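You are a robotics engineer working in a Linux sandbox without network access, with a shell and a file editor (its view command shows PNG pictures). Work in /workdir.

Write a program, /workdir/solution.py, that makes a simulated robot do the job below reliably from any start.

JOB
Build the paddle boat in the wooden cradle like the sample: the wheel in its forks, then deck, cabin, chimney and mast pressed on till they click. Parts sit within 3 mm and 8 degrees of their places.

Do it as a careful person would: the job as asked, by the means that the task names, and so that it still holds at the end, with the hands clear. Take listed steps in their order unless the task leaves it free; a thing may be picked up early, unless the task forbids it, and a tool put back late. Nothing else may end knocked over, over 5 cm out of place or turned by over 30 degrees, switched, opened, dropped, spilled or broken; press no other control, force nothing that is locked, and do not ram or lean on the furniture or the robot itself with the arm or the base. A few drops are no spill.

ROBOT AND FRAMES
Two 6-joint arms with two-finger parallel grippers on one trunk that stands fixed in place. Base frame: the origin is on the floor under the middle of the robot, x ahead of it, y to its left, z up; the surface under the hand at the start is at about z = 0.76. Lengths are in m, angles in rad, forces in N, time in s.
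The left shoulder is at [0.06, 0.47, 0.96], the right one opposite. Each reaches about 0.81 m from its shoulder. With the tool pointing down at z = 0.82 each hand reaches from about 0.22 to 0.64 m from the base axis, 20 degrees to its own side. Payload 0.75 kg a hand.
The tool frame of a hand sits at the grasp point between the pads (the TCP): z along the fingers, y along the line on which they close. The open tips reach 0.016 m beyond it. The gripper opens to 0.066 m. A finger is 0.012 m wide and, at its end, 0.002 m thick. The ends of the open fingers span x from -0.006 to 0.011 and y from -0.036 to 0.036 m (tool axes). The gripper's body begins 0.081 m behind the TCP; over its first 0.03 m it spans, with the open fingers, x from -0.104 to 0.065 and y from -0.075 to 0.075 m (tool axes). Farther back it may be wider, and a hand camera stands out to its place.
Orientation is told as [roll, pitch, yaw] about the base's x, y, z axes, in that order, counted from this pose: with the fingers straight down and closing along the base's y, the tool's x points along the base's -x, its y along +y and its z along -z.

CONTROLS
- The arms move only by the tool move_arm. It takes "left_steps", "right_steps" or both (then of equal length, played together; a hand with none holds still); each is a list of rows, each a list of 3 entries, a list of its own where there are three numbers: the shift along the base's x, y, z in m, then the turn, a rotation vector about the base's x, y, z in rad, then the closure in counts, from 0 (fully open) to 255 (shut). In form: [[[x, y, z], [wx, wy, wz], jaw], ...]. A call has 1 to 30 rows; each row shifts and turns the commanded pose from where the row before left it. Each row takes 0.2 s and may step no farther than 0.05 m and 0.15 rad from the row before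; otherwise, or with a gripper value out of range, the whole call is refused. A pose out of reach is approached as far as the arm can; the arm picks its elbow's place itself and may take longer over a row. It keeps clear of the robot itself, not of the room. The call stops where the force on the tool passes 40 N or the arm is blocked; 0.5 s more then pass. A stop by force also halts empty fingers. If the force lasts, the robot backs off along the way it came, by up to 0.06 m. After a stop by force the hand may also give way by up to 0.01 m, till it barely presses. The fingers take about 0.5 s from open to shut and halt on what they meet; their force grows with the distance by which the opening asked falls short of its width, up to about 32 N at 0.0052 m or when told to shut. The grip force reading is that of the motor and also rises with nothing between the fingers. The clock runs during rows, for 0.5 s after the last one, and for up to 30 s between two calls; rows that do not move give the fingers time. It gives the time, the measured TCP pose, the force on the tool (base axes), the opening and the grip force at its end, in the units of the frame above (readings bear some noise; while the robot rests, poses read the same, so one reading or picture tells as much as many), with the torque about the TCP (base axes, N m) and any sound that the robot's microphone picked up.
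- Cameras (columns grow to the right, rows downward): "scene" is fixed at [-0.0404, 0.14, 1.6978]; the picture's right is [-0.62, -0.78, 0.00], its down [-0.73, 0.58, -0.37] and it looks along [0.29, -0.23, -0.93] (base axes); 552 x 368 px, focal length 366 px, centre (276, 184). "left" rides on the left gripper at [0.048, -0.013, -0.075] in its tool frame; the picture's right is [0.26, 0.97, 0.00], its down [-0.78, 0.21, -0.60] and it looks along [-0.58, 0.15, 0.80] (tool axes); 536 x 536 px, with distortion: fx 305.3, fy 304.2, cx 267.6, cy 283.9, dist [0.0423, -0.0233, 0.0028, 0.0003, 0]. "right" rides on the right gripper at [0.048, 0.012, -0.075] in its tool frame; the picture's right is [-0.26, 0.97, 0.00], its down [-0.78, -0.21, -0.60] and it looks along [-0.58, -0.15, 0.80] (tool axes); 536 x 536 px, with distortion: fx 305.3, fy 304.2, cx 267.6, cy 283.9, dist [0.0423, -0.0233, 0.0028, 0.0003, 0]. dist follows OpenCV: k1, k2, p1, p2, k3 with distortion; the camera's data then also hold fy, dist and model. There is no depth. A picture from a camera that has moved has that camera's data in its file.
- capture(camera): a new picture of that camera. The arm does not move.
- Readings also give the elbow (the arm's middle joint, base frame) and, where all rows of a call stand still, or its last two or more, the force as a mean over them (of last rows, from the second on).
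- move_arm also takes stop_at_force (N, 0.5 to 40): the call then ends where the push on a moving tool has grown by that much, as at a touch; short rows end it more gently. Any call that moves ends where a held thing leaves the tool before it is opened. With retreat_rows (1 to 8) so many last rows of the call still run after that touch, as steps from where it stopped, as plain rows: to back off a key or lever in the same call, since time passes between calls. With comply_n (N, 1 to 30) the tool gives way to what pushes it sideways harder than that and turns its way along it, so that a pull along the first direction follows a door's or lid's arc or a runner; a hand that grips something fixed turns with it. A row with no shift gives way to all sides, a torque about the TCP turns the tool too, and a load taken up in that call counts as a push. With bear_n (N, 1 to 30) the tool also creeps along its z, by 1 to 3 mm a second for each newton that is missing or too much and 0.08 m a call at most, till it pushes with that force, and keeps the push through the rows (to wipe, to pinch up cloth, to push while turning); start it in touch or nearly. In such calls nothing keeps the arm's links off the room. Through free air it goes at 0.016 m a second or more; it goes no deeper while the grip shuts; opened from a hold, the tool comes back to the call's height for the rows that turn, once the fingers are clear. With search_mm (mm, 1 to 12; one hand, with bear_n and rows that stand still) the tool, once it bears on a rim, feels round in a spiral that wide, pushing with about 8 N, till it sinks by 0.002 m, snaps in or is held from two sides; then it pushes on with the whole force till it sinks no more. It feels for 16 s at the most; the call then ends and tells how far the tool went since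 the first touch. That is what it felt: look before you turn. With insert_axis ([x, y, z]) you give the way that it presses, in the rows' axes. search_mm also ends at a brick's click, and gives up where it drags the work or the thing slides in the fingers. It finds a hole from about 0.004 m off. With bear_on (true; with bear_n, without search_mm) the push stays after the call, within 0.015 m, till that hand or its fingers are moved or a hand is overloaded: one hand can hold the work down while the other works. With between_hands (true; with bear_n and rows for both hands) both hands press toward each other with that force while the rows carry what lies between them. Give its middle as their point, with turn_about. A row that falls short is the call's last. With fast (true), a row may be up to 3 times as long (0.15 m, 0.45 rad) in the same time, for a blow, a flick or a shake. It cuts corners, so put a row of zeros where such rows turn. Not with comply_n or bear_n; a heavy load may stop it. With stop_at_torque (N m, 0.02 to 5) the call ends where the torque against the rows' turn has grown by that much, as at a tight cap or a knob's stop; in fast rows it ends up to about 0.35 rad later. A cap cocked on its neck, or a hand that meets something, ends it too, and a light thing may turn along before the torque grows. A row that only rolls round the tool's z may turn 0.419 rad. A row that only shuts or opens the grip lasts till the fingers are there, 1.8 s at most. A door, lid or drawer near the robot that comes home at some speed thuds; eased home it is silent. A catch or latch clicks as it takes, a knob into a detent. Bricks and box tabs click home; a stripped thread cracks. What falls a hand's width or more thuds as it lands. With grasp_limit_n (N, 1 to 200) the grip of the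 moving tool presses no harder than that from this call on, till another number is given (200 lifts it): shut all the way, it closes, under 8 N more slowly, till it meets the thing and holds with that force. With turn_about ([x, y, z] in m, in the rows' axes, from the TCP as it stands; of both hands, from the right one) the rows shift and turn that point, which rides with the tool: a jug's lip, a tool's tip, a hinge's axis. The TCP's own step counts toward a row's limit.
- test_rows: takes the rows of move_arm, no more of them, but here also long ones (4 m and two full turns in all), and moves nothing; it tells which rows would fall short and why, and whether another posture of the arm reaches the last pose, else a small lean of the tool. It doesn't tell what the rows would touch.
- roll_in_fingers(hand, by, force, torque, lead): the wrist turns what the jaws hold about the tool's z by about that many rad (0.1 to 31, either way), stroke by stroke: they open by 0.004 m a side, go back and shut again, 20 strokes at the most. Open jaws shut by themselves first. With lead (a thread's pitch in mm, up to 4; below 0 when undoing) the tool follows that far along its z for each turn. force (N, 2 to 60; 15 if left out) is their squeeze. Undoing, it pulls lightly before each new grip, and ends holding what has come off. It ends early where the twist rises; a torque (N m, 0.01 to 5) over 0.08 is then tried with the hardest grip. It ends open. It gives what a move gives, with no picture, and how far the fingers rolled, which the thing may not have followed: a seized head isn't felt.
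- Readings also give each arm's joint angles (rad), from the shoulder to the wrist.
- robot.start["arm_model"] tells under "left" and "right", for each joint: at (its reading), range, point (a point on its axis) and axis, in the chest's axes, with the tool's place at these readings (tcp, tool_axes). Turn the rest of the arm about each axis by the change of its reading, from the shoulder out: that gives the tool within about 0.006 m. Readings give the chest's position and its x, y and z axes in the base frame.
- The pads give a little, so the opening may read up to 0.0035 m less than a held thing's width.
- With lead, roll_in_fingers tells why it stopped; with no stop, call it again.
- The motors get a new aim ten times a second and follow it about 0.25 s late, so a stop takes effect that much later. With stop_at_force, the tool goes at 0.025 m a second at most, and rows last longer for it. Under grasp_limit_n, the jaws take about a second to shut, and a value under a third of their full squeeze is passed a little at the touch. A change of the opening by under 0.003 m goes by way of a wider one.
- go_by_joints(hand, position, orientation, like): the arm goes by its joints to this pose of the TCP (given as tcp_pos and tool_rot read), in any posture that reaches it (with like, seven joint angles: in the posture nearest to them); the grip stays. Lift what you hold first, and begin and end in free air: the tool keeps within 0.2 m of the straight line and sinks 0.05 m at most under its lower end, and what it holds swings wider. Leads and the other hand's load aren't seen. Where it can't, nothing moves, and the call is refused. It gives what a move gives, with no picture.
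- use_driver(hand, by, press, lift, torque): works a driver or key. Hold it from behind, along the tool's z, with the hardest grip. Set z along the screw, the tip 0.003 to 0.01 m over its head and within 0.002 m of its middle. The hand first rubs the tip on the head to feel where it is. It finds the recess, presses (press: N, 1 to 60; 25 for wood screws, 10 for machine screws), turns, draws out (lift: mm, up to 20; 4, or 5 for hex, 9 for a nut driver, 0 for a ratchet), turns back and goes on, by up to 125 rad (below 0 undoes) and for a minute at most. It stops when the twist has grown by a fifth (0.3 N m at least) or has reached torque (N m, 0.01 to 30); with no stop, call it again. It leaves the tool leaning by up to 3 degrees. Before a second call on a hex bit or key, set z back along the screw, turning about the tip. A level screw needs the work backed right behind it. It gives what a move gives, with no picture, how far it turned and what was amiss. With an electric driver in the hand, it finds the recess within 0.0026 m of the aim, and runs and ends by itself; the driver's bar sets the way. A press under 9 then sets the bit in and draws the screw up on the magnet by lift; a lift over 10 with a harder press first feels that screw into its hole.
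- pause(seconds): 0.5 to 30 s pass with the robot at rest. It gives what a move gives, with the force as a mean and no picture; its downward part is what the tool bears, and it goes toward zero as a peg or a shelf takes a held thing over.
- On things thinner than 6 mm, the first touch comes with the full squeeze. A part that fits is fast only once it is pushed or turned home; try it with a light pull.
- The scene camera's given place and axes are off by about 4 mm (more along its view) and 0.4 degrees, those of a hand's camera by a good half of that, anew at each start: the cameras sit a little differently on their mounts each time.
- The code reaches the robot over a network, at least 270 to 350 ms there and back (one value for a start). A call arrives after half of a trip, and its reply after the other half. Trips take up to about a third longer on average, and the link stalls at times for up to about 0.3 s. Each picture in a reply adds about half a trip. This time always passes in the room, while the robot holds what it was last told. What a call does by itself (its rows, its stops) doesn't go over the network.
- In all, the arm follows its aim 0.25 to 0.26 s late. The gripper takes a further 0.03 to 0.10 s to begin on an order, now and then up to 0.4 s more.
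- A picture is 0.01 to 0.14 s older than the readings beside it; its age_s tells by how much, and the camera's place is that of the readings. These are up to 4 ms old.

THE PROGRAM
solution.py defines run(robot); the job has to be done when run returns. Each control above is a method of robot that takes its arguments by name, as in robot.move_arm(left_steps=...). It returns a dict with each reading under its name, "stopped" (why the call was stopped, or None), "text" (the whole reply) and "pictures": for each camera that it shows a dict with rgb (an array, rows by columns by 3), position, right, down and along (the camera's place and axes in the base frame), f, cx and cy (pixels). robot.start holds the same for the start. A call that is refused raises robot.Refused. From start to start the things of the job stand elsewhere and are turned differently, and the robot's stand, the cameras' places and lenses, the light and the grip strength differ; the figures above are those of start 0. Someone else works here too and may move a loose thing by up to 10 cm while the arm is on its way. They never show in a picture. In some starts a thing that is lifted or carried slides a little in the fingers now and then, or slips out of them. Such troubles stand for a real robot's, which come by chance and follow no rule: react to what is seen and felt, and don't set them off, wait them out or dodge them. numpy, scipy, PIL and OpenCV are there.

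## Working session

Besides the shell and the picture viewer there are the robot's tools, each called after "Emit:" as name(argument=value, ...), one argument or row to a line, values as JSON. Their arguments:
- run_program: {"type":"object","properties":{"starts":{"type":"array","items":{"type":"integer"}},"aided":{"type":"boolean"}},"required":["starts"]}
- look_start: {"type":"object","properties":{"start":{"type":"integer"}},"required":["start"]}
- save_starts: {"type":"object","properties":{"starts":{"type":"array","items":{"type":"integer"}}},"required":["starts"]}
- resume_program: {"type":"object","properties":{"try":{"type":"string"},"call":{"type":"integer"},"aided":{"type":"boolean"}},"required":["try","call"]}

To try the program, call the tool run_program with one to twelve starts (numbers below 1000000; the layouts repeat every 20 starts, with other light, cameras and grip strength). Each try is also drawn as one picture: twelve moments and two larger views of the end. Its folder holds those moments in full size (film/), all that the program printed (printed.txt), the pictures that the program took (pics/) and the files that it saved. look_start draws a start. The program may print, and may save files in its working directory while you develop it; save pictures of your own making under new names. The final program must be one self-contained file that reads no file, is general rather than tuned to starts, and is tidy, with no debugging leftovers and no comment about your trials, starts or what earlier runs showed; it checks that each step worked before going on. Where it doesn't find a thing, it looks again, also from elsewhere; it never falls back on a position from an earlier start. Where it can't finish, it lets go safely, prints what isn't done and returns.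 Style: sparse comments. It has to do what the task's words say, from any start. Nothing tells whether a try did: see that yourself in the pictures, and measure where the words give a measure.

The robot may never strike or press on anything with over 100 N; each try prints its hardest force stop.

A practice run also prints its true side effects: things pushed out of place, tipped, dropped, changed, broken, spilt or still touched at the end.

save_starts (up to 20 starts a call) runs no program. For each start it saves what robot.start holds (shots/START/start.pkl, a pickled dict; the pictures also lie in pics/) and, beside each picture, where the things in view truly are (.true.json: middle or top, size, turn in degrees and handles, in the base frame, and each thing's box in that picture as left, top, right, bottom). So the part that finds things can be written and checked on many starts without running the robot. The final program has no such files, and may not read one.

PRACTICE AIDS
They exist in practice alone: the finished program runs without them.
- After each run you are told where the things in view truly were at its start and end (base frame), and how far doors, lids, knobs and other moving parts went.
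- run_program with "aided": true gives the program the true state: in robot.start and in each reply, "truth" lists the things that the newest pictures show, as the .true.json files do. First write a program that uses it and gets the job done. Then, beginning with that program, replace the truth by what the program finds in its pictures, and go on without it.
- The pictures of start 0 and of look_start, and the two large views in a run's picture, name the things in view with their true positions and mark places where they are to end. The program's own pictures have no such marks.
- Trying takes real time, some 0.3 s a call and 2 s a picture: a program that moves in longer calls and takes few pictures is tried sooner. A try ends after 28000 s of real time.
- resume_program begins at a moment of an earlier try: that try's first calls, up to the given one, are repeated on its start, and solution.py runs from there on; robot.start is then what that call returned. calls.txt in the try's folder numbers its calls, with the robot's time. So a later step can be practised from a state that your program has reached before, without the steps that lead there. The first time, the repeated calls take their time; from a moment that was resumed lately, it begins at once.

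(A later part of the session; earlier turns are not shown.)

View /workdir/runs/003_start0/film.png

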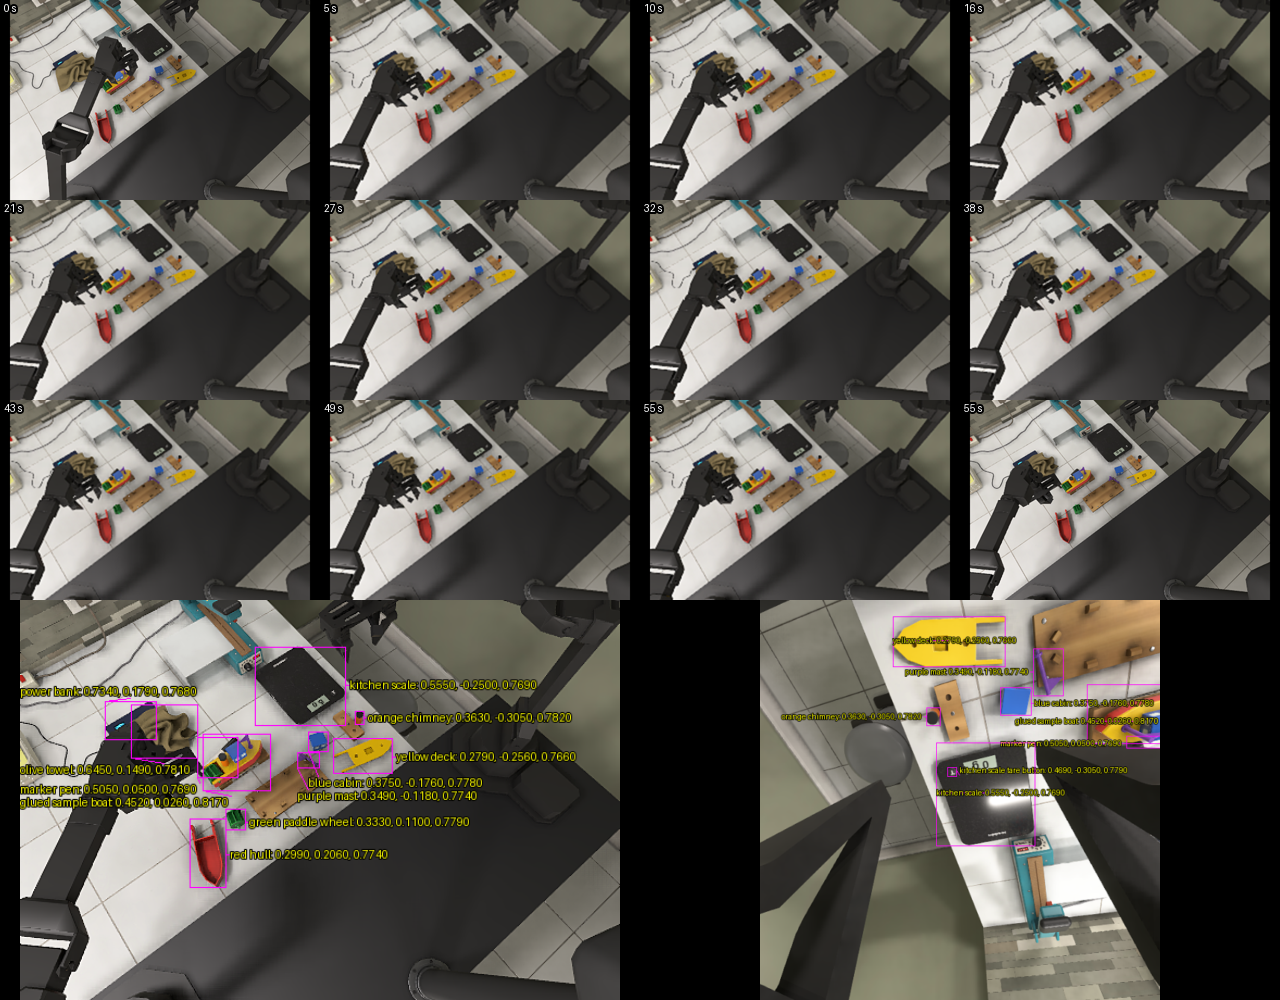

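```bash
cd /workdir; cat > dev/xlib.py <<'E'
import numpy as np, pickle, os, time
from scipy.spatial.transform import Rotation as Rot
R0=np.diag([-1.,1,-1])
def rot_of(rpy): return Rot.from_euler('xyz',rpy).as_matrix()@R0
def Rz(a): return Rot.from_rotvec([0,0,a]).as_matrix()
def Ry(a): return Rot.from_rotvec([0,a,0]).as_matrix()
def Rx(a): return Rot.from_rotvec([a,0,0]).as_matrix()
LOG=[]
class Arm:
    def __init__(s,robot,side):
        s.robot=robot; s.side=side; s.r=robot.start; s.jaw=0
        s.p=np.array(s.r[side+'_tcp_pos']); s.R=rot_of(s.r[side+'_tool_rot'])
    def go(s,p=None,R=None,jaw=None,v=0.04,w=0.14,settle=1,**kw):
        p=s.p if p is None else np.array(p,float); R=s.R if R is None else R
        if jaw is not None: s.jaw=jaw
        d=p-s.p; rv=Rot.from_matrix(R@s.R.T).as_rotvec()
        n=int(max(1,np.ceil(np.linalg.norm(d)/v),np.ceil(np.linalg.norm(rv)/w)))
        rows=[[list(d/n),list(rv/n),s.jaw]]*n+[[[0,0,0],[0,0,0],s.jaw]]*settle
        for i in range(0,len(rows),30):
            s.r=s.robot.move_arm(**{s.side+'_steps':rows[i:i+30]},**kw)
            if s.r['stopped']: print('stopped',s.r['stopped'])
        s.p=p;s.R=R
        return s.r
    def pose(s): return np.array(s.r[s.side+'_tcp_pos']),rot_of(s.r[s.side+'_tool_rot'])
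    def shot(s,tag,cam=None):
        cam=cam or s.side
        c=s.robot.capture(camera=cam)
        LOG.append(dict(tag=tag,cam=cam,pic=c['pictures'][cam],truth=c.get('truth'),r={k:v for k,v in s.r.items() if k not in('pictures','truth','text')}))
        return c
def dump(): pickle.dump(LOG,open('log.pkl','wb'))
def truth(robot): return {t['name'].split()[-1]:t for t in robot.start['truth']}
E
cat dev/xlib.py > solution.py; cat >> solution.py <<'E'
def view(a,tag,tgt,yaw,pitch,dist):
    R=Rz(np.radians(yaw))@Ry(np.radians(pitch))@R0
    sg=1 if a.side=='left' else -1
    cam=np.array([0.048,-0.013*sg,-0.075]); ax=np.array([-0.50,0.13*sg,0.86])
    p=np.array(tgt)-R@(cam+ax*dist)
    a.go(p,R); pp,RR=a.pose(); print(tag,yaw,pitch,p.round(3),((pp-p)*1000).round(1))
    a.shot(f'{tag}_{yaw}_{pitch}')
def run(robot):
    T=truth(robot); L=Arm(robot,'left'); R=Arm(robot,'right')
    R.go([0.3,-0.35,1.05]); 
    L.go([0.3,0.25,1.0])
    for yaw,pitch in [(0,0),(0,30),(-60,0),(-120,0),(-120,30),(-60,-20),(0,-20),(60,0),(110,0)]:
        view(L,'hull',T['hull']['centre'],yaw,pitch,0.17)
    h=np.array(T['hull']['centre']); a=np.radians(T['hull']['yaw']); st=h-0.05*np.array([np.cos(a),np.sin(a),0])
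    for yaw,pitch in [(100,0),(60,0),(0,0),(0,30),(-60,0),(-120,0),(-120,-20)]:
        view(L,'stern',st,yaw,pitch,0.135)
    for yaw,pitch in [(-120,0),(-90,-20),(-60,0),(0,30),(0,0),(0,-20),(60,0)]:
        view(L,'wheel',T['wheel']['centre'],yaw,pitch,0.145)
    s=np.array(T['boat']['centre'])
    L.go(L.p+[0,0,0.1])
    for yaw,pitch in [(0,0),(0,-25),(0,-45),(-45,-20),(-90,-20),(-90,0),(-90,30)]:
        view(L,'sample',s,yaw,pitch,0.19)
    L.go(L.p+[0,0,0.05])
    c=np.array([s[0]-0.1,s[1],0.77])
    for yaw,pitch in [(-90,30),(-90,0),(0,0),(0,30),(0,-15)]:
        view(L,'cradle',c,yaw,pitch,0.20)
    L.go([0.3,0.35,1.05],R0)
    R.go([0.3,-0.25,1.0])
    for yaw,pitch in [(0,0),(0,30),(60,0),(120,0),(120,30),(60,-20),(0,-20),(-60,0)]:
        view(R,'deck',T['deck']['centre'],yaw,pitch,0.17)
    for n in ['cabin','chimney','mast']:
        R.go(R.p+[0,0,0.03])
        for yaw,pitch in [(-60,0),(0,0),(0,-25),(0,30),(60,0),(90,-25),(120,0)]:
            view(R,n,T[n]['centre'],yaw,pitch,0.15)
    R.go(R.p+[0,0,0.1])
    for yaw,pitch in [(90,-20),(45,-30),(0,-40)]:
        view(R,'sample',s,yaw,pitch,0.19)
    dump()
E
```

```text
(no output)
```

Emit:
run_program(
  starts=[2],
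  aided=true,
)

```text
start 2: the program ran to its end; ended at 215 s after 144 calls; force stops 0; side effects: none; picture: runs/004_start2/film.png
truly, at the start (base frame, m): red hull middle [0.36, 0.297, 0.774], turned -84.0 degrees; green paddle wheel middle [0.457, 0.207, 0.779], turned -70.0 degrees; yellow deck middle [0.34, -0.164, 0.766], turned -93.0 degrees; blue cabin middle [0.435, -0.24, 0.778], turned 68.0 degrees; orange chimney middle [0.424, -0.074, 0.782], turned -146.0 degrees; purple mast middle [0.436, -0.153, 0.764], turned -70.0 degrees; kitchen scale tare button middle [0.569, -0.205, 0.779], slid to -0.0 (shut 0.0, open 0.002); kitchen scale middle [0.655, -0.15, 0.769], turned -90.0 degrees; glued sample boat middle [0.552, 0.126, 0.817], turned -90.0 degrees; marker pen middle [0.605, 0.15, 0.769], turned -78.0 degrees; sealer timer middle [0.777, -0.067, 0.79], turned to -51.4 degrees (shut -120.0, open 120.0)
truly, at the end (base frame, m): red hull middle [0.36, 0.297, 0.774], turned -84.0 degrees; green paddle wheel middle [0.446, 0.226, 0.779], turned -77.0 degrees; yellow deck middle [0.34, -0.164, 0.766], turned -93.0 degrees; blue cabin middle [0.435, -0.24, 0.778], turned 68.0 degrees; orange chimney middle [0.424, -0.074, 0.782], turned -146.0 degrees; purple mast middle [0.436, -0.153, 0.764], turned -70.0 degrees; glued sample boat middle [0.552, 0.126, 0.817], turned -90.0 degrees; marker pen middle [0.605, 0.15, 0.769], turned -78.0 degrees; kitchen scale tare button middle [0.569, -0.205, 0.779], slid to -0.0 (shut 0.0, open 0.002); kitchen scale middle [0.655, -0.15, 0.769], turned -90.0 degrees; olive towel middle [0.745, 0.249, 0.781]; sealer timer middle [0.777, -0.067, 0.79], turned to -51.4 degrees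 (shut -120.0, open 120.0)
truly, parts that move: kitchen scale tare button slides from 0 (shut) to 2 (open) mm: -0 at the start, -0 to -0 on the way, -0 at the end; sealer timer turns from -120 (shut) to 120 (open) degrees: -51.4 at the start, -51.4 to -51.4 on the way, -51.4 at the end; top stock drawer slides from 0 (shut) to 475 (open) mm: 0 at the start, 0 to 0 on the way, 0 at the end; second stock drawer slides from 0 (shut) to 475 (open) mm: 0 at the start, 0 to 0 on the way, 0 at the end; tool cupboard door turns from 0 (shut) to 108 (open) degrees: 0 at the start, 0 to 0 on the way, 0 at the end; sealer arm turns from -20 (shut) to 0 (open) degrees: -20 at the start, -20 to -20 on the way, -20 at the end
 4.8 -0.3]
wheel 0 30 [0.461 0.201 0.834] [-4.2  1.8 -0.3]
wheel 0 0 [0.432 0.201 0.829] [ -4.9   4.5 -12. ]
wheel 0 -20 [0.417 0.201 0.817] [ -3.8   4.5 -11. ]
wheel 60 0 [0.45  0.183 0.829] [-5.2  2.7 -1. ]
sample 0 0 [0.505 0.114 0.905] [-1.9  2.5 -3.3]
sample 0 -25 [0.472 0.114 0.877] [ -2.9   4.  -19.9]
sample 0 -45 [0.456 0.114 0.846] [-2.8  3.9 -9.5]
sample -45 -20 [0.491 0.17  0.884] [-6.3  3.5 -9. ]
sample -90 -20 [0.54  0.2   0.884] [-4.3  0.1 -1.9]
sample -90 0 [0.54  0.173 0.905] [-3.3  1.5 -2.5]
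sample -90 30 [0.54  0.123 0.917] [-1.6 37.4 -8.4]
cradle -90 30 [0.439 0.123 0.88 ] [ -6.1  43.9 -65.5]
cradle -90 0 [0.439 0.178 0.867] [ -7.9  38.5 -62.8]
cradle 0 0 [0.4   0.113 0.867] [ -4.2  43.6 -50.5]
cradle 0 30 [0.455 0.113 0.88 ] [ -4.9  41.4 -51.9]
cradle 0 -15 [0.377 0.113 0.85 ] [ -2.9  41.3 -58.5]
deck 0 0 [ 0.303 -0.155  0.837] [-0.5 -3.4  5. ]
deck 0 30 [ 0.344 -0.155  0.846] [-3.3 -0.6  4.3]
deck 60 0 [ 0.314 -0.191  0.837] [ 0.2 -2.8 -4.2]
deck 120 0 [ 0.351 -0.201  0.837] [-3.7 -1.1  4.7]
deck 120 30 [ 0.33  -0.165  0.846] [-0.9 -2.1  3.8]
deck 60 -20 [ 0.303 -0.211  0.82 ] [-3.8 -0.8 -1.6]
deck 0 -20 [ 0.281 -0.155  0.82 ] [-2.9 -4.4  5.2]
deck -60 0 [ 0.329 -0.127  0.837] [-3.4 -1.9  4. ]
cabin -60 0 [ 0.427 -0.213  0.832] [-4.  -1.1  3.7]
cabin 0 0 [ 0.408 -0.233  0.832] [-3.4 -2.  -8.2]
cabin 0 -25 [ 0.388 -0.233  0.816] [-2.  -4.2 -5. ]
cabin 0 30 [ 0.439 -0.233  0.838] [-3.5  0.2  3.1]
cabin 60 0 [ 0.416 -0.26   0.832] [-2.9 -2.6 -7.9]
cabin 90 -25 [ 0.428 -0.287  0.816] [1.5 1.7 7.4]
cabin 120 0 [ 0.443 -0.267  0.832] [-4.2 -2.4  2.9]
chimney -60 0 [ 0.416 -0.047  0.836] [-1.  -3.9  1.3]
chimney 0 0 [ 0.397 -0.067  0.836] [ -4.1  -4.6 -16.1]
chimney 0 -25 [ 0.377 -0.067  0.82 ] [ -1.7  -6.7 -13.3]
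chimney 0 30 [ 0.428 -0.067  0.842] [-5.4 -1.2 -0.6]
chimney 60 0 [ 0.405 -0.094  0.836] [ -6.9  -5.2 -15. ]
chimney 90 -25 [ 0.418 -0.121  0.82 ] [ -7.7  -2.3 -10. ]
chimney 120 0 [ 0.432 -0.101  0.836] [-6.2 -4.6  0.5]
mast -60 0 [ 0.428 -0.126  0.818] [-7.7 -2.6  1. ]
mast 0 0 [ 0.409 -0.146  0.818] [ -9.9  -3.5 -12.7]
mast 0 -25 [ 0.389 -0.146  0.802] [-7.1 -6.4 -9.3]
mast 0 30 [ 0.44  -0.146  0.824] [-7.8 -1.4 -0.6]
mast 60 0 [ 0.417 -0.173  0.818] [ -8.8  -4.5 -12.1]
mast 90 -25 [ 0.43  -0.2    0.802] [-4.8 -0.3  1. ]
mast 120 0 [ 0.444 -0.18   0.818] [-7.5 -4.8  1.4]
sample 90 -20 [0.54  0.052 0.884] [-37.6 -84.    8.9]
sample 45 -30 [0.484 0.074 0.87 ] [-38.8 -86.4 -11.4]
sample 0 -40 [0.459 0.138 0.855] [-38.3 -85.2   7.2]
```

```bash
cd /workdir; cat runs/004*/printed.txt
```

```text
hull 0 0 [0.323 0.288 0.845] [ 0.6 -2.6  6.7]
hull 0 30 [0.364 0.288 0.854] [-4.5  0.6  2.2]
hull -60 0 [0.334 0.324 0.845] [-3.4  0.1 -1.2]
hull -120 0 [0.371 0.334 0.845] [-6.3  0.4  2.4]
hull -120 30 [0.35  0.298 0.854] [-4.3  3.7  3.3]
hull -60 -20 [0.323 0.344 0.828] [-3.4 -0.9 -1.5]
hull 0 -20 [0.301 0.288 0.828] [-4.4  3.7  3.5]
hull 60 0 [0.349 0.26  0.845] [-4.5  2.4  2.1]
hull 110 0 [0.381 0.265 0.845] [-4.4  3.9  2.4]
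stern 100 0 [0.363 0.328 0.815] [-5.6  2.3 -4.2]
stern 60 0 [0.349 0.328 0.815] [-4.9  3.5 -4. ]
stern 0 0 [0.335 0.342 0.815] [-4.8  1.5 -2.3]
stern 0 30 [0.358 0.342 0.819] [-4.5  2.4  1.5]
stern -60 0 [0.341 0.361 0.815] [-4.2  0.4 -1.9]
stern -120 0 [0.361 0.366 0.815] [-5.5  1.1  2.6]
stern -120 -20 [0.367 0.377 0.806] [-5.6  1.8  3.4]
wheel -120 0 [0.464 0.231 0.829] [-3.2  0.8  1.9]
wheel -90 -20 [0.451 0.247 0.817] [ -5.4   1.1 -12.4]
wheel -60 0 [0.44  0.225 0.829] [-4.9  4.8 -0.3]
wheel 0 30 [0.461 0.201 0.834] [-4.2  1.8 -0.3]
wheel 0 0 [0.432 0.201 0.829] [ -4.9   4.5 -12. ]
wheel 0 -20 [0.417 0.201 0.817] [ -3.8   4.5 -11. ]
wheel 60 0 [0.45  0.183 0.829] [-5.2  2.7 -1. ]
sample 0 0 [0.505 0.114 0.905] [-1.9  2.5 -3.3]
sample 0 -25 [0.472 0.114 0.877] [ -2.9   4.  -19.9]
sample 0 -45 [0.456 0.114 0.846] [-2.8  3.9 -9.5]
sample -45 -20 [0.491 0.17  0.884] [-6.3  3.5 -9. ]
sample -90 -20 [0.54  0.2   0.884] [-4.3  0.1 -1.9]
sample -90 0 [0.54  0.173 0.905] [-3.3  1.5 -2.5]
sample -90 30 [0.54  0.123 0.917] [-1.6 37.4 -8.4]
cradle -90 30 [0.439 0.123 0.88 ] [ -6.1  43.9 -65.5]
cradle -90 0 [0.439 0.178 0.867] [ -7.9  38.5 -62.8]
cradle 0 0 [0.4   0.113 0.867] [ -4.2  43.6 -50.5]
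cradle 0 30 [0.455 0.113 0.88 ] [ -4.9  41.4 -51.9]
cradle 0 -15 [0.377 0.113 0.85 ] [ -2.9  41.3 -58.5]
deck 0 0 [ 0.303 -0.155  0.837] [-0.5 -3.4  5. ]
deck 0 30 [ 0.344 -0.155  0.846] [-3.3 -0.6  4.3]
deck 60 0 [ 0.314 -0.191  0.837] [ 0.2 -2.8 -4.2]
deck 120 0 [ 0.351 -0.201  0.837] [-3.7 -1.1  4.7]
deck 120 30 [ 0.33  -0.165  0.846] [-0.9 -2.1  3.8]
deck 60 -20 [ 0.303 -0.211  0.82 ] [-3.8 -0.8 -1.6]
deck 0 -20 [ 0.281 -0.155  0.82 ] [-2.9 -4.4  5.2]
deck -60 0 [ 0.329 -0.127  0.837] [-3.4 -1.9  4. ]
cabin -60 0 [ 0.427 -0.213  0.832] [-4.  -1.1  3.7]
cabin 0 0 [ 0.408 -0.233  0.832] [-3.4 -2.  -8.2]
cabin 0 -25 [ 0.388 -0.233  0.816] [-2.  -4.2 -5. ]
cabin 0 30 [ 0.439 -0.233  0.838] [-3.5  0.2  3.1]
cabin 60 0 [ 0.416 -0.26   0.832] [-2.9 -2.6 -7.9]
cabin 90 -25 [ 0.428 -0.287  0.816] [1.5 1.7 7.4]
cabin 120 0 [ 0.443 -0.267  0.832] [-4.2 -2.4  2.9]
chimney -60 0 [ 0.416 -0.047  0.836] [-1.  -3.9  1.3]
chimney 0 0 [ 0.397 -0.067  0.836] [ -4.1  -4.6 -16.1]
chimney 0 -25 [ 0.377 -0.067  0.82 ] [ -1.7  -6.7 -13.3]
chimney 0 30 [ 0.428 -0.067  0.842] [-5.4 -1.2 -0.6]
chimney 60 0 [ 0.405 -0.094  0.836] [ -6.9  -5.2 -15. ]
chimney 90 -25 [ 0.418 -0.121  0.82 ] [ -7.7  -2.3 -10. ]
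chimney 120 0 [ 0.432 -0.101  0.836] [-6.2 -4.6  0.5]
mast -60 0 [ 0.428 -0.126  0.818] [-7.7 -2.6  1. ]
mast 0 0 [ 0.409 -0.146  0.818] [ -9.9  -3.5 -12.7]
mast 0 -25 [ 0.389 -0.146  0.802] [-7.1 -6.4 -9.3]
mast 0 30 [ 0.44  -0.146  0.824] [-7.8 -1.4 -0.6]
mast 60 0 [ 0.417 -0.173  0.818] [ -8.8  -4.5 -12.1]
mast 90 -25 [ 0.43  -0.2    0.802] [-4.8 -0.3  1. ]
mast 120 0 [ 0.444 -0.18   0.818] [-7.5 -4.8  1.4]
sample 90 -20 [0.54  0.052 0.884] [-37.6 -84.    8.9]
sample 45 -30 [0.484 0.074 0.87 ] [-38.8 -86.4 -11.4]
sample 0 -40 [0.459 0.138 0.855] [-38.3 -85.2   7.2]
```

```bash
cd /workdir; cat > dev/sheet.py <<'E'
import pickle,sys,cv2,numpy as np
def sheet(ims,tags,out,cols=4,scale=1):
    h,w=ims[0].shape[:2]
    rows=(len(ims)+cols-1)//cols
    W=np.zeros((rows*h,cols*w,3),np.uint8)
    for k,(im,t) in enumerate(zip(ims,tags)):
        im=np.ascontiguousarray(im).copy()
        cv2.putText(im,t,(5,im.shape[0]-8),0,0.6,(255,255,0),2)
        W[(k//cols)*h:(k//cols)*h+im.shape[0],(k%cols)*w:(k%cols)*w+im.shape[1]]=im[:h,:w]
    if scale!=1: W=cv2.resize(W,None,fx=scale,fy=scale,interpolation=cv2.INTER_AREA)
    cv2.imwrite(out,W[...,::-1])
if __name__=='__main__':
    L=pickle.load(open(sys.argv[1],'rb'))
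    sel=[(i,l) for i,l in enumerate(L) if any(l['tag'].startswith(p) for p in sys.argv[2].split(','))]
    sheet([l['pic']['rgb'][:400] for i,l in sel],[f"{i} {l['tag']}" for i,l in sel],sys.argv[3],int(sys.argv[4]) if len(sys.argv)>4 else 4)
E
python3 dev/sheet.py runs/004_start2/log.pkl hull,stern pics/a.png;python3 dev/sheet.py runs/004_start2/log.pkl wheel,sample pics/b.png; python3 dev/sheet.py runs/004_start2/log.pkl cradle,deck,cabin pics/c.png; python3 dev/sheet.py runs/004_start2/log.pkl chimney,mast pics/d.png
```

```text
(no output)
```

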